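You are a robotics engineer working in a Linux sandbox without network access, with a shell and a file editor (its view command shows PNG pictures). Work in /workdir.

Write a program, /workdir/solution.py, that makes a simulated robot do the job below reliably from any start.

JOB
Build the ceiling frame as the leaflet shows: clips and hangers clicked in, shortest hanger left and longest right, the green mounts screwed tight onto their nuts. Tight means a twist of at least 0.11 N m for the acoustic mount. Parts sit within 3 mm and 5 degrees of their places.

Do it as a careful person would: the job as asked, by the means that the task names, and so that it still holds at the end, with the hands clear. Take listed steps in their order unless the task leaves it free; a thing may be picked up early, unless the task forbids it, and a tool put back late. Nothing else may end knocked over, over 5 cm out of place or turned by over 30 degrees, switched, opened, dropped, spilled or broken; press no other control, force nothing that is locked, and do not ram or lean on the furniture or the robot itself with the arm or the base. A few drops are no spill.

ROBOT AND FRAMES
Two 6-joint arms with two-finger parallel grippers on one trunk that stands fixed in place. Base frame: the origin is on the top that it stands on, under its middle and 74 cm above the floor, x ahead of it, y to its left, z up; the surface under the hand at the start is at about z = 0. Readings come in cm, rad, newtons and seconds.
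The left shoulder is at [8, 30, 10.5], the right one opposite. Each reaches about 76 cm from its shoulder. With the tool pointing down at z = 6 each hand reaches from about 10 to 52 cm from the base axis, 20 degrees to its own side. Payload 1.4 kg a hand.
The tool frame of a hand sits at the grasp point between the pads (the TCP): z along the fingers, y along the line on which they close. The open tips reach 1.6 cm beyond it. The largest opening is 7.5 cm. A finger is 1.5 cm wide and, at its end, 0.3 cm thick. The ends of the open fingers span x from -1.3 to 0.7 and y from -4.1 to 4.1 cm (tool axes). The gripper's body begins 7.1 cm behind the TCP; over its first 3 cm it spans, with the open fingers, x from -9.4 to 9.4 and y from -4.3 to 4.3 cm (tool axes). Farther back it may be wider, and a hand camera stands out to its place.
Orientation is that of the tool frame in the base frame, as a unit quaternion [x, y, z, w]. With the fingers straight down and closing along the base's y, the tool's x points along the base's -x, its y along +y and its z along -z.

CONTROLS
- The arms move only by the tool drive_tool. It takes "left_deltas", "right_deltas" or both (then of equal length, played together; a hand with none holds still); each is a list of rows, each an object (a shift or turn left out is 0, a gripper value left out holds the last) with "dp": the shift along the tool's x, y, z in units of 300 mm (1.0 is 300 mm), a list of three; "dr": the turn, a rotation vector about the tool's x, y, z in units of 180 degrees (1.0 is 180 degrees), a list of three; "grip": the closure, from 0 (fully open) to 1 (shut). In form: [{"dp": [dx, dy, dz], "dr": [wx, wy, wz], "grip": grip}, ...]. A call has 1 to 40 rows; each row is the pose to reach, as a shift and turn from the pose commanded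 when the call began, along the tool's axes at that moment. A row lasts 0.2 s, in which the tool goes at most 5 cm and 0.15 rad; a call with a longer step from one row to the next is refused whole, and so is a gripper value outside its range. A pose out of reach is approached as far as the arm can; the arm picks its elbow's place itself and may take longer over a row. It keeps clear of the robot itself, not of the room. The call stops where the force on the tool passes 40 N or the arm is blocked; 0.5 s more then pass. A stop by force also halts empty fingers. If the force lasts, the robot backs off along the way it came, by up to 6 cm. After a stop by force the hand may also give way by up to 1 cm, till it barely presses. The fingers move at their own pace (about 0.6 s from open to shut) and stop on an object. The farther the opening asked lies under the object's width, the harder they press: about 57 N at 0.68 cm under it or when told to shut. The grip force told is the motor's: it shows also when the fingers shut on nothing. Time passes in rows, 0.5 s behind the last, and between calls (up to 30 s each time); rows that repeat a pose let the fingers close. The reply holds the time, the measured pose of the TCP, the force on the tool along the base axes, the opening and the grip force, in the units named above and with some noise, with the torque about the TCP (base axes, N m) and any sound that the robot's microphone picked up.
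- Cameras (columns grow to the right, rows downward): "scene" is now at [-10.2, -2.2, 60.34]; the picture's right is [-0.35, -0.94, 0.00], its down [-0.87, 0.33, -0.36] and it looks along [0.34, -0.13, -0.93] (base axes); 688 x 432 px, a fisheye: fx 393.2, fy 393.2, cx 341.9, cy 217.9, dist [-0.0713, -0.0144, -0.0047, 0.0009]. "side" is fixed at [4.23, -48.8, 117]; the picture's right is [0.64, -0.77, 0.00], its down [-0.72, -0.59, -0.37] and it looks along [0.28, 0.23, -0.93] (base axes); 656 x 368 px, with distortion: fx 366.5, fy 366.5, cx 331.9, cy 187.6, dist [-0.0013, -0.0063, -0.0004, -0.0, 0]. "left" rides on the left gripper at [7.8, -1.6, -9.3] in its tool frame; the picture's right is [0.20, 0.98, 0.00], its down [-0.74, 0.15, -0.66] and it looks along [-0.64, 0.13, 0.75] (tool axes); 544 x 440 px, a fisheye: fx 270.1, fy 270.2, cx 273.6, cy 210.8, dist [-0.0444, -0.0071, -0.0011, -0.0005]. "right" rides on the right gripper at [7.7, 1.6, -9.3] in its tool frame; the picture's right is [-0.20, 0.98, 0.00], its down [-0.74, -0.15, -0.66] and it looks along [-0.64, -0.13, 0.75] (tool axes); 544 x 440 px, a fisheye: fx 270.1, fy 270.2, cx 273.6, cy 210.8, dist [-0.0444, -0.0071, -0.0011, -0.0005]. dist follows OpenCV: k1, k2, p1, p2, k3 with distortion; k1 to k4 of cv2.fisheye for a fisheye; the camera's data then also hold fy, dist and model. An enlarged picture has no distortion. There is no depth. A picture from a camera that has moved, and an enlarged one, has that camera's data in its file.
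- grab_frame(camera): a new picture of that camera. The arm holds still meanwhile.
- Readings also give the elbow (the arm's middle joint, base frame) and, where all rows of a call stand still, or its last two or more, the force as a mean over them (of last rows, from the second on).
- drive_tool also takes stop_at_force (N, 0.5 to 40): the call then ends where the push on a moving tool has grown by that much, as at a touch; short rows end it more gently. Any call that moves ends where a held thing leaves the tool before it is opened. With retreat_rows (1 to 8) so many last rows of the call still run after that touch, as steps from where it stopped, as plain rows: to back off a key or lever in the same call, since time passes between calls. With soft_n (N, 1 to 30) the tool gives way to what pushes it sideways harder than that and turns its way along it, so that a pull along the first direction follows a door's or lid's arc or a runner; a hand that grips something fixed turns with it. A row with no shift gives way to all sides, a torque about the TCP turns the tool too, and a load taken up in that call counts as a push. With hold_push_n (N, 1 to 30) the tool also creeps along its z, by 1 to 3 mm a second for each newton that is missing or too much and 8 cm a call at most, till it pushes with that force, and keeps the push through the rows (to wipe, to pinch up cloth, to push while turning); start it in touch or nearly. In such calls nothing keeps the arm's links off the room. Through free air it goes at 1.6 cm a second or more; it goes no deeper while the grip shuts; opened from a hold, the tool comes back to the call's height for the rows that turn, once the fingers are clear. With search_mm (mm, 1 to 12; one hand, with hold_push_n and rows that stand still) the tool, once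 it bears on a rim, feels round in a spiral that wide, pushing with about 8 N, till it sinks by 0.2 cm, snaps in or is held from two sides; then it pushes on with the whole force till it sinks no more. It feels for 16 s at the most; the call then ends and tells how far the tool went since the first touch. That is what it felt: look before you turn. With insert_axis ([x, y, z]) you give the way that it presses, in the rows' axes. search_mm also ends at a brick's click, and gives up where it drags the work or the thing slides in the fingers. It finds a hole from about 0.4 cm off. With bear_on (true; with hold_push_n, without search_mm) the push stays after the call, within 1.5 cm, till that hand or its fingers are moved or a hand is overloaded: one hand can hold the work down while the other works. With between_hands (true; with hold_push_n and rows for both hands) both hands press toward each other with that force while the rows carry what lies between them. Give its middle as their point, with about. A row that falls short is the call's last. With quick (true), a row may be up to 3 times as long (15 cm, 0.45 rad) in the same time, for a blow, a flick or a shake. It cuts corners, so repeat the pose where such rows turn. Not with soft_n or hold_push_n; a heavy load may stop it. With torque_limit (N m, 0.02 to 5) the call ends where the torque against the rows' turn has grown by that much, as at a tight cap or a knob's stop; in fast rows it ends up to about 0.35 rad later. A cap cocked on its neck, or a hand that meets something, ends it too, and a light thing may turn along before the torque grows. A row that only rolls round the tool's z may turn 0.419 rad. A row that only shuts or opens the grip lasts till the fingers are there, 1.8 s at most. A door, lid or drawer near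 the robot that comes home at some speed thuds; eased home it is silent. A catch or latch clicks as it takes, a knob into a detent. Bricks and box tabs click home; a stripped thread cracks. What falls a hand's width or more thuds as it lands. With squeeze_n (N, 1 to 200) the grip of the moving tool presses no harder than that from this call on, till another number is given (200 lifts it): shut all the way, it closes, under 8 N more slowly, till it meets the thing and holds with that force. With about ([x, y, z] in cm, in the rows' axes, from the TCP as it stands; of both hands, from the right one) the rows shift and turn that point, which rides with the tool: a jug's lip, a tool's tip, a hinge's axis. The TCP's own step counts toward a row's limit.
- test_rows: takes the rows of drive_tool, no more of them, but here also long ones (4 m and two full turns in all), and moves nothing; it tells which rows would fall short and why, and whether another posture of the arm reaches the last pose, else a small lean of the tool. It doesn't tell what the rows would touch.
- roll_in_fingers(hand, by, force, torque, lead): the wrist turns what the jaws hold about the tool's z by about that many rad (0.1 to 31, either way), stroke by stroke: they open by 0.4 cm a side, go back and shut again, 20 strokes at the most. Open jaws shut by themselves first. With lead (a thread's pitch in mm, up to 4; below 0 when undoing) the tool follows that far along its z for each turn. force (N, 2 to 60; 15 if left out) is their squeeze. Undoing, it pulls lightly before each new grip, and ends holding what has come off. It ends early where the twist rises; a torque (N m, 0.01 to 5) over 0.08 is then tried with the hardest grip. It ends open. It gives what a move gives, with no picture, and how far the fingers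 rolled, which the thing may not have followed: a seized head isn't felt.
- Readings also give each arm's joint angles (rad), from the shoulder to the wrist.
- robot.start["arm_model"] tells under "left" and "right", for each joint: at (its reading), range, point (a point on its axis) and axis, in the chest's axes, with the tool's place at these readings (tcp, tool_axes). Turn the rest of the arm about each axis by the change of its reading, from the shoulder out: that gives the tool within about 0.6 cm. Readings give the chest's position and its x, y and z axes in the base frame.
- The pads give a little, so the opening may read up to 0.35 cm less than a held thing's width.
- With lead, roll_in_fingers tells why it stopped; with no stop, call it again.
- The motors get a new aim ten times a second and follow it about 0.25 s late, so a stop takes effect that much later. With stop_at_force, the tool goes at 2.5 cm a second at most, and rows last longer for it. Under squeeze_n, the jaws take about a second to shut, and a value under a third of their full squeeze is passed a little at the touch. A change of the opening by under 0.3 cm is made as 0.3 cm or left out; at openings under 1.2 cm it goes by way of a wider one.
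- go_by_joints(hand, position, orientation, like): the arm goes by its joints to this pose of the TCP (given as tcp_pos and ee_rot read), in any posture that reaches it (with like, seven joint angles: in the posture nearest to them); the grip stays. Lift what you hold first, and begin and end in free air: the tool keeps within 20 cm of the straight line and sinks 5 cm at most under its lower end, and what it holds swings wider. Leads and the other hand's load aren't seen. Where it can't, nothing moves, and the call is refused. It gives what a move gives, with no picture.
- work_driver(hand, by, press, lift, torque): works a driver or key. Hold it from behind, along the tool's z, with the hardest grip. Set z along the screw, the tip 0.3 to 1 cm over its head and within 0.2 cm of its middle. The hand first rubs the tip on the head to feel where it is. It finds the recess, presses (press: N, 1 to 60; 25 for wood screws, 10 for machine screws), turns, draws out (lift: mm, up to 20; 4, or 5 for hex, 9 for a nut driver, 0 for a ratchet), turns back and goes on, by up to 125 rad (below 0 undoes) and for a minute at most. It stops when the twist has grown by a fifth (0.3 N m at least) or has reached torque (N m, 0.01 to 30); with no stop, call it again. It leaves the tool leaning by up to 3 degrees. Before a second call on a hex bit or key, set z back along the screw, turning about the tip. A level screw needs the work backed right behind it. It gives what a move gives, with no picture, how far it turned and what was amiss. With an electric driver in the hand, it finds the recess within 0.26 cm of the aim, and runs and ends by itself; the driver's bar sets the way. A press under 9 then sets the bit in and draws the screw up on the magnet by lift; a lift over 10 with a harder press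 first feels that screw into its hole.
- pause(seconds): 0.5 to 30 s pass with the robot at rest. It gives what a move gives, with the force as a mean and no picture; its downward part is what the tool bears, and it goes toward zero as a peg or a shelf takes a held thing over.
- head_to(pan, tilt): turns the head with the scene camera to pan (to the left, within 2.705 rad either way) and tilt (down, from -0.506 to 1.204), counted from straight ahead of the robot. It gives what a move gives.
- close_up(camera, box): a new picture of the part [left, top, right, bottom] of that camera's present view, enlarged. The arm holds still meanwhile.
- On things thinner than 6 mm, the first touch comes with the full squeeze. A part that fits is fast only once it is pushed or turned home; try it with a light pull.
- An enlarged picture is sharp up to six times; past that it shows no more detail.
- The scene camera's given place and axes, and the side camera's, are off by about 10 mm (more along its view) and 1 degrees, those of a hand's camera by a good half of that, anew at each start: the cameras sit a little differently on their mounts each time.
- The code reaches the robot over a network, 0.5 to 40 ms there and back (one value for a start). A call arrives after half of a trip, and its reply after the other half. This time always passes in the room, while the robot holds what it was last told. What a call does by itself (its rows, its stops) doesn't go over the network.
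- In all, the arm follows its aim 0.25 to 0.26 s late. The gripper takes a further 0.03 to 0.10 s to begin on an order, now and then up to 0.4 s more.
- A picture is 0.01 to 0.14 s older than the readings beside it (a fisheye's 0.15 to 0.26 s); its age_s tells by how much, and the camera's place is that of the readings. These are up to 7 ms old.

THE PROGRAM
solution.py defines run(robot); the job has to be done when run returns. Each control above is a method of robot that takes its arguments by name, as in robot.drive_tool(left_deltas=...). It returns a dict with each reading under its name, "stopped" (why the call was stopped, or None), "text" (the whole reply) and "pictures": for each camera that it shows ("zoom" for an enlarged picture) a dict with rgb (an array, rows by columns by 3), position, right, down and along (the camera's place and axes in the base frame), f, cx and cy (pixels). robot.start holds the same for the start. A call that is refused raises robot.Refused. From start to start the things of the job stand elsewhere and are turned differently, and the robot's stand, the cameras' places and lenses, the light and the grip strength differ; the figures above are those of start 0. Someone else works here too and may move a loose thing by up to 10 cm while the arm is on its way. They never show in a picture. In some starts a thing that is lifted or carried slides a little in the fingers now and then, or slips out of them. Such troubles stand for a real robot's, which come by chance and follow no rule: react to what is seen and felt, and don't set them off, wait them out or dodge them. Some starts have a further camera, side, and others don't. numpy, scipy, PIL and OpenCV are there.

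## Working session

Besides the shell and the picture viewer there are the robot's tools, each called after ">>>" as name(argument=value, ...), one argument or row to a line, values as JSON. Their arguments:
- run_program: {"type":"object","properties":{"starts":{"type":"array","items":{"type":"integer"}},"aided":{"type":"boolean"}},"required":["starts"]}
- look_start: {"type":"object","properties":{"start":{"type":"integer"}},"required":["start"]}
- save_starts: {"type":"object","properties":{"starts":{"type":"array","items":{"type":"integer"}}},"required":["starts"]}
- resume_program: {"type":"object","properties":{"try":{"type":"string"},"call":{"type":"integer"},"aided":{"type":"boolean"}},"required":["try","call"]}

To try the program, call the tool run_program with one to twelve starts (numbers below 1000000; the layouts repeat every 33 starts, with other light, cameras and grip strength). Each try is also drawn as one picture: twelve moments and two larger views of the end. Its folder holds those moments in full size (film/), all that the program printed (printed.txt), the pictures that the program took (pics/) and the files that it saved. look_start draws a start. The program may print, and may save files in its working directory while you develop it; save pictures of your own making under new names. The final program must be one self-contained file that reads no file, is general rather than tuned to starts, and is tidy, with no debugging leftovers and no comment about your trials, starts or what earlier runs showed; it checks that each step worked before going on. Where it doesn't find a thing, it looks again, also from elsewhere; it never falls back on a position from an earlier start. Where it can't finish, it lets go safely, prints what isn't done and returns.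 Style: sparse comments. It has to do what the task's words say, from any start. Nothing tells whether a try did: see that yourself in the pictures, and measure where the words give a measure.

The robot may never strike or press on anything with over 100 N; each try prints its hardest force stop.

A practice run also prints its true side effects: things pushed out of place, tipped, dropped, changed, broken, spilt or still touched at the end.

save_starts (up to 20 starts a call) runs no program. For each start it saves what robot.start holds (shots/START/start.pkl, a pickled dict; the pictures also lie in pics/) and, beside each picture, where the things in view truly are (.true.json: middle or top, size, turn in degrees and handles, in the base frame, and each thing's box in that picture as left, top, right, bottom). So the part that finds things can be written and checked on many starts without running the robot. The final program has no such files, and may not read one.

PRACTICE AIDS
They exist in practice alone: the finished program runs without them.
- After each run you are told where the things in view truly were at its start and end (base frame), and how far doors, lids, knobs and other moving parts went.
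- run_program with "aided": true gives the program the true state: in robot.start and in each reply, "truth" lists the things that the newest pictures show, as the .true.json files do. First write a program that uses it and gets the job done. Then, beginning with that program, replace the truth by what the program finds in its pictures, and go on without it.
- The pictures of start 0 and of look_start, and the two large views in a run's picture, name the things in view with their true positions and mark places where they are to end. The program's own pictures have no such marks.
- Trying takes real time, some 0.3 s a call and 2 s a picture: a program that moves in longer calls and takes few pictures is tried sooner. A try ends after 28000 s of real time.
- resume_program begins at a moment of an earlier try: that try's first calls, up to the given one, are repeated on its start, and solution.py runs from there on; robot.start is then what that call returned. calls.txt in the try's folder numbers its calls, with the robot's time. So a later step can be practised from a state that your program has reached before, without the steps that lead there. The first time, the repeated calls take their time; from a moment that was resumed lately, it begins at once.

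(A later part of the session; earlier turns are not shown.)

```bash
cd /workdir; cat src/70_job.py; cat src/10_models.py
```

```text
# ---------------------------------------------------------------- finding things and getting about

class Worker:
    def __init__(self, robot):
        self.link = Link(robot)
        self.head = Head(self.link)
        self.arms = left, right = [Arm(self.link, name) for name in ('left', 'right')]
        left.other, right.other = right, left
        self.table = Table()
        self.random = np.random.default_rng(0)
        self.watched = self.aim_of_head = self.before = None

    def withdraw(self, arm):
        """Backs the hand off: upward or, with empty fingers, along them if that is clearer."""
        ways = [(4, 0), (3, 0.5), (2, 0.5)] + ([] if arm.held else [(3, 1.5), (2, 3), (0.3, 4)])
        tools = np.array([[shift(z=up * t) @ arm.tool() @ shift(z=-back * t) for t in (0.2, 0.5, 1)]
                          for up, back in ways])
        q = arm.solve(tools)
        room = clearance(arm, q, self.table.obstacles(), arm.read('grip_width'), arm.held).sum(1)
        spare = np.minimum(room_in_joints(q), (q[..., 2] - 0.35) / 4).min(1)
        arm.go(tools[(room + 50 * np.minimum(spare, 0)).argmax(), -1], step=1.0)

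    def travel(self, arm, goal, opening=None):
        obstacles = self.table.obstacles(arm=arm.other)
        widest = max(arm.read('grip_width'), opening or 0)
        if clearance(arm, arm.q(), obstacles, widest, arm.held) < 0.4:
            self.withdraw(arm)
        for _ in range(3):
            path = route(arm, goal, obstacles, widest, self.random)
            if path is None:
                self.withdraw(arm)
            elif stopped := arm.follow(path, opening=opening)['stopped']:
                raise Trouble(f'the {arm.name} arm was stopped: {stopped}')
            elif gap(arm.read_tool(), chain(arm.base, goal)[-1])[0] < 2.0:
                return
        raise Trouble(f'the {arm.name} arm does not get through')

    def park(self, arm):
        tucked = self.table.tucked(arm)
        if np.abs(arm.q() - tucked).max() > 0.1:
            self.travel(arm, tucked)

    def park_both(self):
        for arm in self.arms:
            self.park(arm)

    def arm_bodies(self):
        return [(arm.silhouette(), np.eye(4)) for arm in self.arms]

    def find_jig(self):
        table = self.table
        for arm in self.arms:
            arm.follow([arm.q(), table.tucked(arm)])
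        for y in (0, 25, -25, 45, -45):
            look = self.head.look_at(36, y, 200)
            scan = Scan(look.view, look.camera, (10, 65, y - 55, y + 55))
            for _, spot in scan.best(JIG, np.arange(-30, 31, 2) * DEG, 2):
                fit = look.find(JIG, spot, spread((1.5, 1.5, 0.02), (0.05, 0.05, 2)), self.arm_bodies(), 3)
                if fit.score > 0.45 and fit.count > 400:
                    table.jig = flat(*fit.world[:2, 3], heading(fit.world))
                    look.learn(fit, table.jig, FIXED)
                    look = self.head.look_at(table.jig[0, 3] + 25, table.jig[1, 3], 200)
                    self.learn_from_jig(look, self.arm_bodies())
                    behind = table.jig @ shift(17.2) @ turn('y', 32 * DEG)
                    table.leaflet = look.find(LEAFLET, behind, spread((0.5, 2, 0.5), 1.5), self.arm_bodies(), 4).world
                    return
        raise Trouble('the jig is not to be seen')

    def learn_from_jig(self, look, bodies=(), searches=1):
        fit = look.find(self.table.frame, self.table.jig, FIXED, bodies, searches)
        good = fit.score > 0.36 and fit.count > 150 and fit.surprise < 8
        if good:
            look.learn(fit, self.table.jig, FIXED)
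        return fit if good else None

    def viewpoints(self, arm, aim, near, far, swing=15, along=(0, 0, -1)):
        """Joint angles from which the hand camera sees aim past the fingers; those that look along first."""
        yaw, out, aside, roll = self.random.uniform((-swing, -50, -30, -115), (swing, 15, 30, 115), (1500, 4)).T * DEG
        bearing = np.arctan2(*(aim - arm.base[:3, 3])[1::-1])
        tools = turn('z', bearing + yaw) @ turn('y', out) @ turn('x', aside) @ turn('z', roll) @ DOWN
        cameras = tools @ arm.mount @ turn('x', 10 * DEG)
        tools[:, :3, 3] = aim - cameras[:, :3, 2] * self.random.uniform(near, far, (1500, 1)) - cameras[:, :3, 3]
        q = arm.solve(tools)
        good = (room_in_joints(q) > 0.12) & (q[:, 2] > 0.4) & (tools[:, 2, 3] > 8) & (cameras[:, 2, 2] < -0.5)
        q = q[good][np.argsort(-cameras[good, :3, 2] @ along)]
        return q[clearance(arm, q, self.table.obstacles(arm=arm.other), 7.5) > 4] if len(q) else q

    def view(self, aim, near, far, along=(0, 0, -1)):
        """Takes a hand to where its camera looks at aim; returns the arm, or None if neither gets there."""
        nearer_first = sorted(self.arms, key=lambda arm: -arm.side * aim[1])
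        for (swing, farther), arm in itertools.product(((15, 0), (150, 6)), nearer_first):
            self.park(arm.other)
            q = self.viewpoints(arm, aim, near, far + farther, swing, along)[:20]
            if len(q):
                self.calibrate(arm)
                way = np.abs(q - arm.q()).sum(1)
                self.travel(arm, q[(way + 9 * (way < 0.7)).argmin()], 7.5)
                return arm

    def calibrate(self, arm):
        """Finds the hand camera's place from the fingers, and the arm's errors from views of the jig."""
        if arm.ready:
            return
        near = np.clip(apply(inv(self.table.jig), [arm.base[:3, 3]]), (0, -7, 2), (0, 7, 2))
        q = self.viewpoints(arm, apply(self.table.jig, near)[0], 24, 40)
        apart = np.abs(q - np.median(q, 0)).sum(1)
        apart, views, eyes = apart.max() - apart + 9, 0, []
        for _ in range(10):
            goal = q[apart.argmax()]
            apart = np.minimum(apart, np.abs(q - goal).sum(1))
            self.travel(arm, goal, 6.0)
            if eyes is not None:
                eyes = None if arm.find_fingers(eyes) else eyes
            look = arm.look(apply(self.table.jig, JIG.starts))
            views += self.learn_from_jig(look, searches=4 if views < 3 else 2) is not None
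            if views >= 5 and eyes is None:
                arm.ready = True
                return
        raise Trouble(f'the {arm.name} hand camera does not find its bearings')

    def missing(self):
        """The kinds of which fewer parts are known than the frame needs."""
        needed = [kind for step in STEPS for kind, _ in step]
        known = [part.kind for part in self.table.loose + self.table.fitted]
        return [kind for kind in dict.fromkeys(needed)
                if sum(k in kind.family for k in known) < sum(k in kind.family for k in needed)]

    def search(self, candidates, closer, arms=()):
        """Adds the missing parts among the candidates that a closer picture bears out."""
        table = self.table
        for first in candidates[:24]:
            if first.kind in self.missing() and not any(overlap(first, known) for known in table.loose):
                rivals = [part for part in candidates if part.kind in first.kind.family
                          and np.linalg.norm(part.middle() - first.middle()) < 2.5][:4]
                look = closer(first.middle() + (first.corners() - first.middle()) * 1.3)
                fits = [(fit.score, part) for part in rivals
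                        if (fit := recognise(look, part, [*arms, *table.bodies()], 0.3, 0.04))]
                for part in best_first(fits)[:1]:
                    if not any(overlap(part, known) for known in table.loose):
                        table.loose.append(part)

    def confirm(self):
        """Looks with the hand cameras at the parts that are vaguely known, and forgets what is not there."""
        table = self.table
        while vague := [part for part in table.loose if part.vague]:
            first = max(vague, key=lambda part: part.middle()[1])
            far = 24 if first.kind in CHANNELS else 18
            for _ in range(2):
                arm = self.view(first.middle(), far, far + 10)
                for part in vague if arm else ():
                    if part.vague and (part is first or arm.has_in_view(part)):
                        fit = recognise(arm.look(part.corners(), 50), part, table.bodies(but=part), 0.6)
                        part.vague = not (fit and table.has_room_for(part))
                if not first.vague:
                    break
            else:
                table.loose.remove(first)

    def watch(self, part):
        """Takes a picture of the way that a part is to go, against which it shows up should it fall."""
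        if part is not self.watched:
            self.park_both()
            self.watched, self.aim_of_head = part, (part.middle()[:2] + self.table.jig[:2, 3]) / 2
            self.before = self.head.look_at(*self.aim_of_head, 200)

    def examine(self, part, spot):
        """Looks at a spot from three sides; returns how well it shows the part, any way up, and in which pose."""
        size = part.kind.shape.radius
        corners = spot + (0.7 * size + 3) * np.array(list(itertools.product(SIDES, SIDES, (0.5, -0.5))))
        self.park_both()
        self.head.look_at(*spot[:2])
        looks = [self.head.zoom(corners)]
        looks[0].riders = looks[0].cover(self.arm_bodies())
        for side in SIDES:
            if arm := self.view(spot, 20 + size, 30 + size, (0.1, 0.35 * side, -0.93)):
                looks.append(arm.look(corners, 70))
        for look in looks:
            if fit := self.learn_from_jig(look):
                look.camera, look.cov = self.table.jig @ inv(fit.pose), spread(0.06, 0.1)
        found = find_fallen(looks[::-1], part.kind, spot, self.table.bodies(), self.random)
        beside = np.r_[Part(part.kind, None, found[1]).middle()[:2], spot[2]]
        if np.abs(beside - spot).max() > 3.5:
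            again = find_fallen(looks[::-1], part.kind, beside, self.table.bodies(), self.random)
            return max(found, again, key=score_of)
        return found

    def search_spots(self, part, spots, least):
        """Takes a missing part to be at that of the spots which shows it best."""
        best = least, None
        for spot in spots:
            if best[0] < 0.35:
                score, pose = self.examine(part, spot)
                seen = Part(part.kind, None, pose)
                twins = [other for other in self.table.loose if other.kind is part.kind and overlap(other, seen)]
                if twins and score > 0.42:
                    # What shows there is a known part that has been shifted
                    twins[0].settle(pose)
                elif not twins and score > best[0] and self.table.has_room_for(seen):
                    best = score, pose
        if best[1] is not None:
            part.settle(best[1])
            part.lost = part.vague = False
            self.table.loose.append(part)

    def search_by_clutter(self, hunt):
        self.search_spots(hunt.part, hunt.strays(self.table), 0.25)

    def search_by_change(self, hunt):
        part, spots = hunt.part, []
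        if part is self.watched:
            self.park_both()
            after = self.head.look_at(*self.aim_of_head, 200)
            spots = changed_spots(self.before, after, self.table, part, self.arm_bodies())
        self.search_spots(part, [*spots[:1], part.middle(), *spots[1:3]], 0.25)

    def search_by_hand(self, hunt):
        table = self.table
        aim, on_jig = hunt.next_aim()
        if on_jig:
            self.search_spots(hunt.part, [aim], 0.3)
        elif arm := self.view(aim, 24, 36):
            look = arm.look([aim], 150)
            hunt.rule_out(look, table.bodies(), 42, 0.15)
            self.search(spot_parts(look, table, self.missing(), table.bodies(), hunt.part is not None, aim),
                        lambda points: arm.look(points, 50))
            self.confirm()

    def search_by_head(self, hunt):
        table, (x, y) = self.table, self.table.jig[:2, 3]
        tiles = [(x - 8, y)] + [(u, y + v) for v in (22, 48, -22, -48) for u in (18, 50)]
        if hunt.part:
            near = hunt.part.middle()[:2]
            tiles = [near] + sorted(tiles, key=lambda tile: np.linalg.norm(tile - near))
        self.park_both()
        for tile in tiles:
            if self.missing():
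                look, arms = self.head.look_at(*tile), self.arm_bodies()
                if len(self.head.calibration.poses) < 6:
                    self.learn_from_jig(look, arms)
                hunt.rule_out(look, arms + table.bodies(), 100, 0.3)
                self.search(spot_parts(look, table, self.missing(), arms + table.bodies(), hunt.part is not None),
                            self.head.zoom, arms)
        self.confirm()

    def survey(self, lost=None):
        """Looks over the table for all missing parts, or for a lost one from its last place outward."""
        hunt, by_hand = Hunt(self.table, lost), [self.search_by_hand, self.search_by_clutter]
        searches = [self.search_by_head, *by_hand[:1] * 29]
        if lost:
            searches = [self.search_by_change, *by_hand * 3, self.search_by_head, *by_hand[::-1] * 5] * 3
        for search in searches:
            if lost.kind in self.missing() if lost else self.missing():
                attempt(search, hunt)
# ---------------------------------------------------------------- the things

SIDES = (1, -1)
ROWS = (10.5, 0.0, -10.5)
COLUMNS = (7.2, -7.2)
UPRIGHT, DOWN = np.eye(4), turn('y', np.pi)


def jig_shape():
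    def block(x0, x1, y0, y1, top):
        return np.array([rectangle(x0, x1, y0, y1, 1.2), rectangle(x0, x1, y0, y1, top - 0.3),
                         rectangle(x0, x1, y0, y1, top, 0.3)])

    def pocket(end, top):
        return Shape([block(end, end + 1.34, -3.71, 3.71, top)]
                     + [block(end - 1.26, end, 2.41 * s, 3.71 * s, top) for s in SIDES])

    solids = [box(-13.5, 13.5, -17, 17, 0, 1.2)]
    for s in SIDES:
        for y in ROWS:
            solids += pocket(11.56, 4.1).placed(flat(0, y, (1 - s) * np.pi / 2))
        for x in COLUMNS:
            solids += pocket(15.06, 2.3).placed(flat(x, 0, s * np.pi / 2))
        solids += [cylinder(0.37, 1.2, 1.22, 16) + [12.3 * s, 15.8 * t, 0] for t in SIDES]
    return Shape(solids)


def channel_shape(length, tabs):
    a = length / 2
    solids = [box(-a, a, -2.35, 2.35, 0, 0.08)]
    for s in SIDES:
        solids += [box(-a, a, 2.27 * s, 2.35 * s, 0.08, 1.72), box(-a, a, 1.75 * s, 2.35 * s, 1.72, 1.8)]
        if tabs:
            solids.append(np.array([rectangle(x * s, 1.68 * s, -1.2, 1.2, z)
                                    for x, z in ((1.35, 0.08), (1.35, 0.45), (1.6, 0.75))]))
    return Shape(solids, lambda x, y, z: (np.abs(x) > a - 0.01) | (np.abs(y) < 1.3))


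def clip_shape(ribs):
    solids = [box(-2.7, 2.7, -2.11, 2.11, 2.84, 3.07), cylinder(0.36, 3.07, 3.09, 16)]
    solids += [box(-2.23, 2.23, 1.14 * s, 1.52 * s, 3.07, 3.12) for s in SIDES if ribs]
    for s in SIDES:
        solids.append(box(2.45 * s, 2.7 * s, -2.11, 2.11, 1.19, 2.84))
        solids.append(np.array([rectangle(2.45 * s, 2.7 * s, -y, y, z, inset)
                                for y, z, inset in ((1.47, 0, 0.1), (1.7, 0.4, 0), (1.7, 1.19, 0))]))
    return Shape(solids)


def hanger_shape(length):
    return Shape([np.array([rectangle(-1.3, 1.3, -1.7, 1.7, 0, 0.36), rectangle(-1.3, 1.3, -1.7, 1.7, 0.4)]),
                  box(-1.3, 1.3, 1.46, 1.7, 0.4, 2.82), box(-1.3, 1.3, -1.46, -1.7, 0.4, 2.82),
                  box(-1.3, 1.3, -1.7, 1.7, 2.82, 3.08), cylinder(0.575, 3.08, 3.58, 6),
                  cylinder(0.575, length - 1.57, length - 1.07, 6),
                  np.array([circle(0.27, 3.58), circle(0.27, length - 0.12), circle(0.19, length)])],
                 lambda x, y, z: (z > 4) * (1 + ((z > length - 0.13) | (np.hypot(x, y) > 0.4))))


def mount_shape():
    return Shape([cylinder(1.58, 0, 0.3), cylinder(1.45, 0.3, 2.6), cylinder(1.9, 2.6, 2.9),
                  cylinder(0.38, 2.9, 2.92, 16)])


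def finger_shape(opening):
    def ring(z, thick, side):
        u = (1.6 - z) / 6.4
        back, inner = -0.7 - 5.8 * u, -0.05 + 0.36 * u
        corners = ((0.6, inner), (back, inner), (back, (inner + thick) / 2), (0.6, thick))
        return [(x, side * (opening / 2 + y), z) for x, y in corners]

    levels = ((1.6, 0.27), (-1.02, 0.736), (-4.8, 2.33))
    return Shape([np.array([ring(*a, s), ring(*b, s)]) for s in SIDES for a, b in zip(levels, levels[1:])])


def hand_balls(opening, side):
    """The gripper and its camera as balls (x, y, z, radius) in the tool frame."""
    finger = [(0.45, 1.45, 0.16), (-0.6, 1.45, 0.16), (0.35, 0.4, 0.27), (-1.55, 0.4, 0.25), (0.25, -1, 0.4),
              (-1.3, -1, 0.35), (-2.7, -1, 0.3), (-0.2, -2.8, 0.8), (-2.2, -2.8, 0.65), (-4.1, -2.8, 0.5),
              (-0.5, -4.4, 1.15), (-2.8, -4.3, 1.05), (-5, -4.3, 1.0)]
    finger += [(x, -6, 1.45) for x in (-0.6, -3.1, -5.6, -8.1)]
    return np.array([(x, s * (opening / 2 + r), z, r) for x, z, r in finger for s in SIDES]
                    + [(x, y, -8.6, 2.0) for x in (-4.4, -1.2, -7.6) for y in (-3.2, 0, 3.2)]
                    + [(-4.4, 0, -12, 3.6), (3.5, -0.8 * side, -12.5, 1.6), (8.4, -1.7 * side, -9.8, 2.3)])


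class Grasp:
    """A tool pose in a part's frame. A final one serves to fit the part, a rough one only to shift it."""

    def __init__(self, pose, width, final, price):
        self.pose, self.width, self.final, self.price = pose, width, final, price
        self.rough = price >= 2


def pinches(point, width, headings, leans, depth, final=(), price=0.0, cants=(0,), tilt=UPRIGHT):
    """Grasps with the middle of the fingertips depth past point; a positive lean lowers the camera."""
    return [Grasp(shift(*point) @ inv(tilt) @ turn('z', h * DEG) @ turn('x', cant * DEG) @ turn('y', -lean * DEG)
                  @ DOWN @ shift(z=depth - 1.6), width, lean in final, price + abs(cant) / 20)
            for h in headings for lean in leans for cant in cants]


class Kind:
    """A sort of part. Its odd rests and grasps are for when it has fallen; least is the score of a true sighting."""

    def __init__(self, name, shape, least, entry, symmetry, tilts, grasps, spans, odd_tilts=(), odd_grasps=(),
                 boxes=None):
        self.name, self.shape, self.least, self.entry, self.spans = name, shape, least, entry, spans
        self.alike = turn('z', np.arange(symmetry) * 2 * np.pi / symmetry)
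        self.rests = [self.rest(tilt) for tilt in tilts]
        self.all_rests = self.rests + [self.rest(tilt) for tilt in odd_tilts]
        self.grasps, self.all_grasps = grasps, grasps + list(odd_grasps)
        self.boxes = np.array(boxes or [(shape.low, shape.high)], float)
        self.family, self.detailed = [self], shape
        balls = []
        for low, high in self.boxes:
            r = min((high - low).min() / 2, 1.0)
            grid = [np.linspace(a + r, b - r, int(np.ceil((b - a - 2 * r) / 2.5)) + 1) for a, b in zip(low, high)]
            balls += [(*p, r) for p in itertools.product(*grid)]
        self.balls = np.array(balls)

    def rest(self, tilt):
        """The pose in which the part, turned so, lies on the table with its middle over the origin."""
        middle = apply(tilt, [self.shape.middle])[0]
        return shift(-middle[0], -middle[1], -apply(tilt, self.shape.starts)[:, 2].min()) @ tilt

    def jolt(self, random, far):
        """A random turn about the part's middle that moves its ends by about far."""
        half = self.shape.high - self.shape.middle
        angles = np.minimum(far / np.sqrt(half @ half - half ** 2), 0.45) * random.normal(size=3)
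        return shift(*self.shape.middle) @ twist(np.r_[0, 0, 0, angles]) @ shift(*-self.shape.middle)


def channel_kind(name, length):
    grasps = []
    for lean, s in itertools.product(range(-24, 41, 8), SIDES):
        height, way = 0.7 + 0.6 * abs(np.sin(lean * DEG)), ([90 - 90 * s], [lean], 0)
        for x in (0, 3, -3, 6, -6):
            grasps += pinches((x - 0.9 * s, 0, height), 4.7, *way, final=[lean], price=abs(x) / 4)
        for x, y in itertools.product((3.5, -3.5), (2.05, -2.05)):
            grasps += pinches((x - 0.9 * s, y, height + 0.1), 0.6, *way, price=2)
    spans = [(shift(x, 0, 1.1), 4.7) for x in range(-9, 10, 3)]
    return Kind(name, channel_shape(length, length < 25), 0.42, 1.1, 2, [UPRIGHT], grasps, spans)


def clip_kind():
    grasps = pinches((0, 0, 2.1), 5.4, (90, 270), range(-36, 55, 6), 0.5, final=range(-30, 43))
    grasps += pinches((0, 0, 2.95), 4.2, (0, 180), range(-36, 61, 6), 0.7)
    grasps += pinches((0, 0, 2.4), 5.4, (70, 90, 110, 250, 270, 290), (40, 46, 52), 0.5, price=2, cants=CANTS)
    odd = pinches((0, 0, 1.8), 5.4, (90, 270), range(60, 320, 8), 0.5, price=0.3)
    for s in SIDES:
        odd += pinches((2.57 * s, 0, 1.7), 4.2, (0, 180), range(0, 360, 8), 0.5, price=0.5)
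    spans = [(shift(0, y, z) @ turn('z', np.pi / 2), 5.4) for y in (-1.2, 0, 1.2) for z in (1.2, 2.3)]
    spans += [(shift(x, 0, z), 4.2) for x, z in ((0, 2.95), (1.5, 2.95), (2.57, 2.6), (2.57, 1.6))]
    return Kind('clip', clip_shape(False), 0.44, 2.9, 2, [UPRIGHT], grasps, spans,
                [DOWN, turn('x', np.pi / 2), turn('y', np.pi / 2)], odd)


def hanger_kind(name, length, droop, hold, width):
    lying, on_wall = turn('y', (90 + droop) * DEG), turn('y', (90 + 1.45 * droop) * DEG) @ turn('z', np.pi / 2)
    grasps = pinches((0, 0, length - 1.3), 1.0, (0, 180), range(-30, 43, 6), 0.6, final=range(-30, 43))
    grasps += pinches((0, 0, hold), width, (0, 180), range(52, 141, 8), 0.4)
    grasps += pinches((-0.4, 0, 1.8), 3.4, (0, 180), range(-24, 49, 8), 0.4, price=2, tilt=lying)
    grasps += pinches((-0.9, 0, 1.6), 4.0, [h for h in range(0, 360, 30) if h % 180], range(16, 49, 8), 0.4,
                      price=3, tilt=lying)
    odd = pinches((0, 0, hold), width, (60, 90, 120, 240, 270, 300), range(4, 141, 8), 0.4, price=0.3)
    odd += pinches((0, 0, 1.7), 3.4, (0, 180), range(48, 313, 12), 0.4, price=0.6)
    odd += pinches((0, 0, 2.9), 2.6, (90, 270), [*range(48, 133, 12), *range(228, 313, 12)], 0.4, price=0.6)
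    boxes = [((-1.3, -1.7, 0), (1.3, 1.7, 3.1)), ((-0.5, -0.5, 3.1), (0.5, 0.5, length))]
    spans = [(shift(z=z), 3.4) for z in (1, 2.2)] + [(shift(z=z) @ turn('z', np.pi / 2), 2.6) for z in (0.3, 2.9)]
    spans += [(shift(z=z) @ turn('z', a * DEG), 0.6) for z in (4.6, length - 2.5) for a in range(0, 180, 45)]
    return Kind(name, hanger_shape(length), 0.34, 1.75, 2, [lying, UPRIGHT], grasps, spans, [on_wall], odd, boxes)


def mount_kind():
    grasps = pinches((0, 0, 2.75), 3.8, range(0, 360, 15), range(0, 57, 8), 0.8, final=range(25))
    grasps += pinches((0, 0, 2.5), 3.8, range(0, 360, 8), (46, 52), 0.7, price=2, cants=CANTS)
    odd = pinches((0, 0, 2.75), 3.8, (0, 180), [*range(64, 137, 8), *range(-136, -23, 8)], 0.6, price=0.3)
    odd += pinches((0, 0, 0.15), 3.16, range(0, 360, 15), range(-180, -123, 8), 0.6, price=0.3)
    odd += pinches((0, 0, 0.15), 3.16, range(0, 360, 15), (132, 140, 148), 0.6, price=0.3)
    spans = [(shift(z=z), width) for z, width in ((0.15, 3.16), (1.4, 2.9), (2.75, 3.8))]
    spans += [(shift(0.7, 0, 1.45) @ turn('x', np.pi / 2), 2.9)]
    return Kind('mount', mount_shape(), 0.42, 1.0, 24, [UPRIGHT], grasps, spans, [DOWN, turn('y', 83 * DEG)], odd)


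CANTS = (0, 20, -20)
CHANNELS = LONG, SHORT = channel_kind('long channel', 30), channel_kind('short channel', 23)
CLIP, MOUNT = clip_kind(), mount_kind()
HANGERS = [hanger_kind('short hanger', 7.5, 0, 6.2, 1.0), hanger_kind('medium hanger', 9.5, 0, 8.2, 1.0),
           hanger_kind('long hanger', 11.5, 6, 7.0, 0.58)]
ON_HEAD, ON_SIDE = MOUNT.all_rests[1:]
CLIP.detailed = clip_shape(True)
LONG.family = SHORT.family = CHANNELS
HANGERS[0].family = HANGERS[1].family = HANGERS[2].family = HANGERS
JIG = jig_shape()
LEAFLET = Shape([box(0, 0.3, -21.15, 21.15, 0, 30.2)])

# The head's pole and the arms' bases as boxes, and the balls round a hand that the robot keeps off them
STAND = [(shift(), (-4.4, -4.4, 0), (4.4, 4.4, 7.4), 0),
         (shift(0.6, 0, 9) @ turn('y', -20 * DEG), (-2, -2.1, 0), (2, 2.1, 60), 0),
         *[(shift(6, 30 * s), (-3.5, -y, 0), (3.5, y, z), 0) for s in SIDES for y, z in ((10.9, 7), (3.5, 13.3))]]
PEDESTALS = Shape([apply(T, box(*np.c_[low, high].ravel())) for T, low, high, _ in STAND[:1] + STAND[2:]])
GUARD = np.array([(-3.95, 0, -7.15, 7.4), (8.3, -1.85, -11.3, 2), (-0.35, 3.5, -0.5, 2), (-0.35, -3.5, -0.5, 2)])

# The places in the jig's frame, step by step
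STEPS = [[(LONG, shift(x, 0, 1.2) @ turn('z', np.pi / 2)) for x in COLUMNS],
         [(SHORT, shift(0, y, 3.0)) for y in ROWS],
         [(CLIP, shift(x, y, 1.9) @ turn('z', np.pi / 2)) for x in COLUMNS for y in ROWS],
         *[[(kind, shift(0, y, 3.08))] for kind, y in zip(HANGERS, ROWS)],
         [(MOUNT, shift(0, y, 2.01 + kind.shape.high[2])) for kind, y in zip(HANGERS, ROWS)]]
```

```bash
cd /workdir; ls runs/063_start560/pics | awk -F_ '$1>=476 && $1<=500' | tr '\n' ' '; echo; ls runs/063_start560/pics | wc -l; ls dev; cat dev/ends.py; cat dev/debug.py
```

```text
489_zoom.json 489_zoom.png 491_zoom.json 491_zoom.png 493_zoom.json 493_zoom.png 497_zoom.json 497_zoom.png 499_zoom.json 499_zoom.png 
1806
bench.py
bench2.py
bench3.py
build.py
cad.py
cad_board.py
cad_board2.py
cad_clip2.py
cad_f.py
cad_f2.py
cad_f3.py
cad_parts.py
cal1.py
cal2.py
cal3.py
cmp.py
debug.py
drops.py
ed.py
ends.py
env.py
fits.py
geo0.py
gone.sh
leaf.py
lg.sh
mon.sh
mont.py
rect_f.py
refit.py
sim.py
t_555.py
t_555b.py
t_carry.py
t_carry2.py
t_chg.py
t_diff.py
t_exam.py
t_fall.py
t_hand.py
t_looks.py
t_mounts.py
t_obj.py
t_odd.py
t_plan.py
t_seam.py
t_snatch.py
t_spot.py
t_survey.py
t_truth.py
t_why.py
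u.py
unused.py
import sys,glob,cv2,numpy as np
ims=[]
for r in sorted(glob.glob('/workdir/runs/%s_*'%sys.argv[1])):
    im=cv2.imread(sorted(glob.glob(r+'/film/*.png'))[-1]); h,w=im.shape[:2]
    im=(255*(im/255)**.75).astype('u1'); im=cv2.resize(im,(460,290),interpolation=cv2.INTER_AREA)
    cv2.putText(im,r.split('start')[-1],(5,20),0,.7,(0,255,255),2); ims.append(im)
while len(ims)%3: ims.append(ims[0]*0)
cv2.imwrite('/workdir/out/m.png',np.vstack([np.hstack(ims[i:i+3]) for i in range(0,len(ims),3)]))
# ---- development hooks (never part of the final program)
import pickle, sys, time, traceback
np.set_printoptions(precision=2, suppress=True, linewidth=200)
LOG = open('log.txt', 'w'); FITS = []; META = {}; STATE = {'n': 0, 'clock': 0, 'truth': None}
_print = print
def log(*a):
    _print('%4d %6.1f' % (STATE['n'], STATE['clock']), *a, file=LOG); LOG.flush()
def deg(x): return np.r_[x[:3], x[3:] / DEG]
def name_of(shape):
    for k in [LONG, SHORT, CLIP, MOUNT] + HANGERS:
        if k.shape is shape: return k.name
    return 'leaflet' if shape is LEAFLET else 'frame' if len(shape.solids) > 30 else 'other%d' % len(shape.solids)
_call = Link.__call__
def call(self, name, **k):
    STATE['n'] += 1
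    r = _call(self, name, **k); STATE['clock'] = r.get('clock', STATE['clock'])
    if 'truth' in r: STATE['truth'] = r['truth']
    if name not in ('close_up', 'head_to', 'pause'):
        h = k.get('hand') or ('left' if 'left_deltas' in k else 'right'); opts = {a: b for a, b in k.items() if 'deltas' not in a}
        extra = [l for l in r['text'].split('\n') if l.strip() and not l.startswith(('clock', 'left_', 'right_', 'chest', 'head', 'truth')) and 'joints allow' not in l and not (l.startswith('stops so far') and len(l) < 20)]
        log(' .', name[:5], h[0], len(k.get(h + '_deltas', ())), opts or '', np.array(r[h + '_tcp_pos']), 'F', np.array(r[h + '_wrist_force']), 'M', np.array(r[h + '_wrist_torque']), 'w', r[h + '_grip_width'], r[h + '_finger_force'], ' | '.join(extra)[:400])
    return r
Link.__call__ = call
_picture = Link.picture
def picture(self, camera, *a, **k):
    v = _picture(self, camera, *a, **k); v.n = STATE['n']; v.cam = camera
    cv2.imwrite('p%d.jpg' % v.n, v.rgb[..., ::-1], [1, 97]); META[v.n] = (v.f, v.centre, v.given); return v
Link.picture = picture
_locate = View.locate
def locate(self, shape, prior, cov, cover=(), searches=2):
    f = _locate(self, shape, prior, cov, cover, searches); who = sys._getframe(2).f_code.co_name
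    if who != 'spot_parts':
        log(' fit', self.cam, 'pic', self.n, name_of(shape), 's %.2f %.2f n %d p %.0f sur %.1f' % (f.score, f.plain, f.count, f.proof, f.surprise), deg(untwist(inv(prior) @ f.pose)))
        FITS.append((self.n, name_of(shape), f.score, self.outline(shape, f.pose, cover, 3)[1].astype('f2'), prior, cov, f.pose, f.information, [(c[0].solids if len(c[0].solids) < 30 else len(c[0].solids), c[1], c[2]) for c in cover] if self.cam != 'scene' else None))
    return f
View.locate = locate
def traced(cls, *names):
    for n in names:
        def wrap(fn, n=n):
            def g(self, *a, **k):
                log('>', n, *[getattr(x, 'name', None) or getattr(getattr(x, 'kind', None), 'name', '') for x in a])
                try: return fn(self, *a, **k)
                except Trouble as e: log('! trouble in', n, e); raise
            return g
        if hasattr(cls, n): setattr(cls, n, wrap(getattr(cls, n)))
traced(Worker, 'find_jig', 'survey', 'search_by_hand', 'search_by_head')
def dump(w=None):
    pickle.dump(FITS, open('fits.pkl', 'wb')); pickle.dump(META, open('meta.pkl', 'wb'))

traced(Builder, 'pick', 'put_down', 'fit', 'screw_down')
def describe(hop):
    if hop is None: return 'none'
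    T = hop.pose @ hop.grasp.pose; P = hop.part.pose @ hop.grasp.pose
    return '%s %s %s lean %.0f to %s lean %.0f w %.1f%s %s cost %.1f' % (hop.part.kind.name, hop.arm.name, hop.part.middle().round(1), np.arccos(-P[2, 2].clip(-1, 1)) / DEG, T[:3, 3].round(1), np.arccos(-T[2, 2].clip(-1, 1)) / DEG, hop.grasp.width, ' rough' * hop.grasp.rough, 'PLACE' if hop.place is not None else 'spot', hop.cost)
def print(*a, **k):
    log('PRINT', *a); _print('%d:' % STATE['n'], *a, **k)
_advance = Builder.advance
def advance(self):
    self.link('pause', seconds=0.5); checkpoint(self); _advance(self)
Builder.advance = advance
_survey = Worker.survey
def survey(self, *a):
    _survey(self, *a); log('KNOWN', ' '.join('%s(%.0f,%.0f)' % (p.kind.name[0] + p.kind.name.split()[-1][:2], *p.middle()[:2]) for p in self.table.loose), 'missing', [k.name for k in self.missing()])
Worker.survey = survey
_run = run
def run(robot):
    t0 = time.time()
    try: _run(robot)
    except Exception: _print('\n'.join(l[:160] for l in traceback.format_exc(limit=-4).split('\n') if '~~' not in l and '^^' not in l))
    finally: dump(); _print('real %.0f s, cpu %.0f s' % (time.time() - t0, time.process_time()))
KINDS = [LONG, SHORT, CLIP, MOUNT] + HANGERS
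def shared(w):
    return [w.link, JIG] + KINDS + [r for k in KINDS for r in k.rests] + [p for s in STEPS for _, p in s] + [w.head.calibration.model] + w.arms + [Part, Table, Shape, Hop, Grasp, JIG.telltale] + [r for k in KINDS for r in k.all_rests[len(k.rests):]]
def checkpoint(w, **more):
    S = shared(w)
    class P(pickle.Pickler):
        def persistent_id(self, o): return next((i for i, x in enumerate(S) if x is o), None)
    cal = lambda c: {k: v for k, v in c.__dict__.items() if k != 'model'}
    with open('cp_%d.pkl' % STATE['n'], 'wb') as f:
        P(f).dump(dict(table=w.table, head=cal(w.head.calibration), arms=[({k: v for k, v in a.__dict__.items() if k != 'calibration'}, cal(a.calibration)) for a in w.arms], more=more, lenses={k: {**v, 'rgb': v['rgb'].shape} for k, v in w.link.start['pictures'].items()}))
def restore(robot, folder, n):
    class R:
        start = pickle.load(open('/workdir/shots/0/start.pkl', 'rb')); Refused = robot.Refused
    w = Builder(R); S = shared(w)
    class U(pickle.Unpickler):
        def persistent_load(self, i): return S[i]
    d = U(open('/workdir/runs/%s/cp_%d.pkl' % (folder, n), 'rb')).load()
    w.table = d['table']; w.table.reshape(); w.head.calibration.__dict__.update(d['head'])
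    for a, (own, cal) in zip(w.arms, d['arms']): a.__dict__.update(own); a.calibration.__dict__.update(cal)
    w.link.robot = robot; w.link.start = {'pictures': {k: {**v, 'rgb': np.zeros(v['rgb']) if isinstance(v['rgb'], tuple) else v['rgb']} for k, v in d['lenses'].items()}}; STATE['n'] = n
    w.link.readings = robot.start
    return w, d['more']
def truth_of(name):
    return [(t['centre'], t.get('yaw'), t.get('tilt')) for t in STATE['truth'] or [] if name in t['name']]
def pack(look):
    v = look.view
    return dict(rgb=v.rgb, f=v.f, centre=v.centre, given=v.given, camera=look.camera, cov=look.cov, riders=[(r[0].solids, r[1], r[2]) for r in look.riders])
_find_fallen = find_fallen
def find_fallen(looks, kind, around, bodies, random):
    w = sys._getframe(1).f_locals['self']; checkpoint(w); View.locate = _locate
    try: score, pose = _find_fallen(looks, kind, around, bodies, random)
    finally: View.locate = locate
    back = inv(w.table.jig); mid = apply(pose, [kind.shape.middle])[0]
    truth = [(apply(back, [t['centre']])[0].round(0).tolist(), t['tilt']) for t in STATE['truth'] or [] if kind.name.split()[-1] in t['name'] and np.linalg.norm(t['centre'] - around) < 12]
    log('EXAM', kind.name, 'around', apply(back, [around])[0].round(0), 'score %.2f' % score, 'at', apply(back, [mid])[0].round(1), 'tilt %.0f' % (np.arccos(pose[2, 2].clip(-1, 1)) / DEG), truth)
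    pickle.dump(dict(kind=kind.name, around=around, score=score, pose=pose, looks=[pack(l) for l in looks], before=[], after=[]), open('drop_%d.pkl' % STATE['n'], 'wb'))
    return score, pose
traced(Worker, 'search_by_change')

def logged(owner, name, tag, text):
    fn = owner[name] if isinstance(owner, dict) else getattr(owner, name)
    def g(*a, **k):
        try: r = fn(*a, **k)
        except Trouble:
            if name == 'screw_down': log(tag, text(None, *a))
            raise
        log(tag, text(r, *a)); return r
    owner.__setitem__(name, g) if isinstance(owner, dict) else setattr(owner, name, g)
logged(globals(), 'next_hop', 'HOP', lambda r, *a: describe(r))
logged(globals(), 'snatch', 'HOP', lambda r, *a: 'snatch ' + describe(r))
logged(globals(), 'spot_aside', 'HOP', lambda r, t, arm, rnd: 'aside %s tilt %.0f' % (r[0][:3, 3], np.arccos(r[0][2, 2].clip(-1, 1)) / DEG))
logged(globals(), 'changed_spots', 'CHANGES', lambda r, *a: [s.round(0).tolist() for s in r[:4]])
logged(Hunt, 'strays', 'STRAY', lambda r, *a: r)
logged(Builder, 'aim', 'AIM', lambda r, w, arm, place: '%s %s' % ((arm.tool() @ arm.held.in_hand - r @ arm.held.in_hand)[:3, 3], untwist(arm.tool() @ inv(r))[3:] / DEG))
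logged(Builder, 'find_on_rod', 'MOUNT', lambda r, w, arm, part: '%s height %.2f place z %.1f' % (arm.name, r[1], part.place[2, 3]))
logged(Builder, 'screw_down', 'TURNED', lambda r, w, part: '%d %s' % (part.turned, part.fast))

def attempt(action, *arguments):
    try: action(*arguments)
    except Trouble as trouble: print('Setback:', trouble)
    except (ValueError, IndexError, cv2.error): print('BUG', '\n'.join(l[:160] for l in traceback.format_exc(limit=-3).split('\n') if '~~' not in l and '^^' not in l))
```

```bash
cd /workdir; ls runs/063_start560/pics | grep png | sort -n | awk -F_ '{printf "%s ", $1}' | cut -c1-1800; echo; grep -n close_up runs/063_start560/calls.txt | awk '{split($1,a,":"); printf "%s ", a[2]}' | cut -c1-1500; echo; cat dev/mont.py
```

```text
000 000 000 000 004 007 012 013 015 016 017 018 021 022 023 025 027 028 030 031 032 035 037 038 040 041 042 043 045 046 048 050 051 054 055 056 057 058 061 064 065 067 068 071 072 075 077 080 082 083 085 088 089 091 094 098 099 101 102 105 106 109 111 113 116 117 119 121 124 126 127 128 130 131 134 137 138 141 144 146 149 153 156 160 162 164 173 177 181 192 195 198 200 204 206 219 221 226 228 232 236 239 249 252 254 256 261 263 268 270 276 284 287 290 292 296 298 300 302 311 314 316 318 324 326 331 334 338 349 352 354 356 361 363 365 382 384 386 390 392 398 416 418 420 424 426 431 434 452 454 456 461 463 468 473 489 491 493 497 499 504 506 512 528 530 533 538 542 544 545 547 549 552 553 554 556 557 559 562 563 564 565 566 568 570 571 573 574 575 577 578 579 581 582 583 584 585 586 587 589 590 592 594 595 597 600 601 603 605 608 609 611 613 617 618 620 622 625 626 627 628 629 630 631 632 633 636 637 639 642 645 647 648 650 652 656 657 659 661 664 665 667 669 673 674 676 678 680 681 682 685 686 688 690 694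 695 696 697 698 699 700 702 703 705 706 707 708 710 711 713 714 716 717 718 719 720 721 722 724 726 728 729 730 731 733 734 736 737 739 741 743 744 745 748 749 750 751 752 753 756 757 759 761 764 765 767 769 773 775 776 778 780 783 784 786 788 790 791 792 793 796 797 799 801 805 806 807 808 810 812 813 815 816 817 818 820 821 822 823 825 826 827 828 829 830 832 834 836 837 838 840 842 843 845 847 851 852 853 854 855 856 859 860 861 862 865 866 868 870 873 874 876 878 882 884 885 887 889 891 892 894 896 899 900 901 902 904 906 907 908 910 912 913 915 916 917 918 919 920 922 924 926 928 930 931 933 936 939 940 942 944 947 948 950 952 954 955 956 960 961 963 965 968 970 971 973 975 978 979 981 983 985 986 989 990 993 995 998 999 1000 1001 1002 1004 1006 1007 1009 1011 1012

4 6 10 11 12 13 14 15 17 18 19 20 22 23 24 25 26 28 30 31 32 33 34 35 37 38 39 41 42 44 45 46 47 48 50 52 53 55 56 58 59 61 63 65 67 68 70 72 73 75 77 80 81 83 84 86 87 89 91 93 95 96 98 100 102 104 105 106 108 109 111 114 115 117 120 122 124 128 130 134 136 138 146 150 153 163 166 168 170 174 176 188 190 194 196 200 203 206 215 218 220 222 226 228 233 235 240 248 251 253 255 259 261 263 265 273 276 278 280 285 287 292 295 299 309 312 314 316 320 322 324 340 342 344 348 350 355 372 374 376 380 382 387 390 407 409 411 415 417 422 427 442 444 446 450 452 457 459 464 480 482 484 489 493 495 496 498 500 502 503 504 506 507 509 512 513 514 515 516 518 520 521 523 524 525 527 528 529 531 532 533 534 535 536 537 539 540 542 544 545 547 549 550 552 554 557 558 560 562 565 566 568 570 573 574 575 576 577 578 579 580 581 584 585 587 589 592 594 595 597 599 602 603 605 607 610 611 613 615 618 619 621 623 625 626 627 630 631 633 635 638 639 640 641 642 643 644 646 647 649 650 651 652 654 655 657 658 660 661 662 663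 664 665 666 668 670 672 673 674 675 677 678 680 681 683 685 687 688 689 691 692 693 694 695 696 699 700 702 704 707 708 710 712 715 717 718 720 722 725 726 728 730 732 733 734 735 738 739 741 743 746 747 748 749 751 753 754 756 757 758 759 761 762 763 764 766 767 768 769 770 771 773 775 777 778 779 781 783 784 786 788 791 792 793 794 795 796 799 800 801 802 805 806 808 810 813 814 816 818 821 823 824 826 828 830 831 833 835 838 839 840 841 843 845 846 847 849 851 852 854 855 8

import sys,cv2,numpy as np
def mont(files,cols,out,scale=1.0,label=True):
    ims=[]
    for f in files:
        im=cv2.imread(f) if isinstance(f,str) else f
        if im is None: im=np.zeros((100,100,3),np.uint8)
        if scale!=1: im=cv2.resize(im,None,fx=scale,fy=scale,interpolation=cv2.INTER_AREA if scale<1 else cv2.INTER_CUBIC)
        if label and isinstance(f,str): cv2.putText(im,f[-32:],(3,14),0,0.45,(0,255,255),1)
        ims.append(im)
    h=max(i.shape[0] for i in ims);w=max(i.shape[1] for i in ims)
    rows=(len(ims)+cols-1)//cols
    M=np.zeros((rows*h,cols*w,3),np.uint8)
    for k,i in enumerate(ims):
        M[k//cols*h:k//cols*h+i.shape[0],k%cols*w:k%cols*w+i.shape[1]]=i
    cv2.imwrite(out,M)
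if __name__=='__main__':
    mont(sys.argv[4:],int(sys.argv[2]),sys.argv[1],float(sys.argv[3]))
```

```bash
cd /workdir; P=runs/063_start560/pics; python3 - <<'E'
import cv2,numpy as np
P='/workdir/runs/063_start560/pics/'
ims=[]
for n in (489,528,530,533,538,542,544,545,547):
    im=cv2.imread(P+'%03d_zoom.png'%n); im=(255*(im/255)**.75).astype('u1'); im=cv2.resize(im,(520,520),interpolation=cv2.INTER_AREA); cv2.putText(im,str(n),(5,20),0,.7,(0,255,255),2); ims.append(im)
cv2.imwrite('/workdir/out/m.png',np.vstack([np.hstack(ims[i:i+3]) for i in range(0,9,3)]))
E
ls runs/063_start560/film
```

```text
00_0s.png
01_72s.png
02_130s.png
03_260s.png
04_502s.png
05_698s.png
06_974s.png
07_1212s.png
08_1685s.png
09_2328s.png
10_2590s.png
11_2942s.png
```

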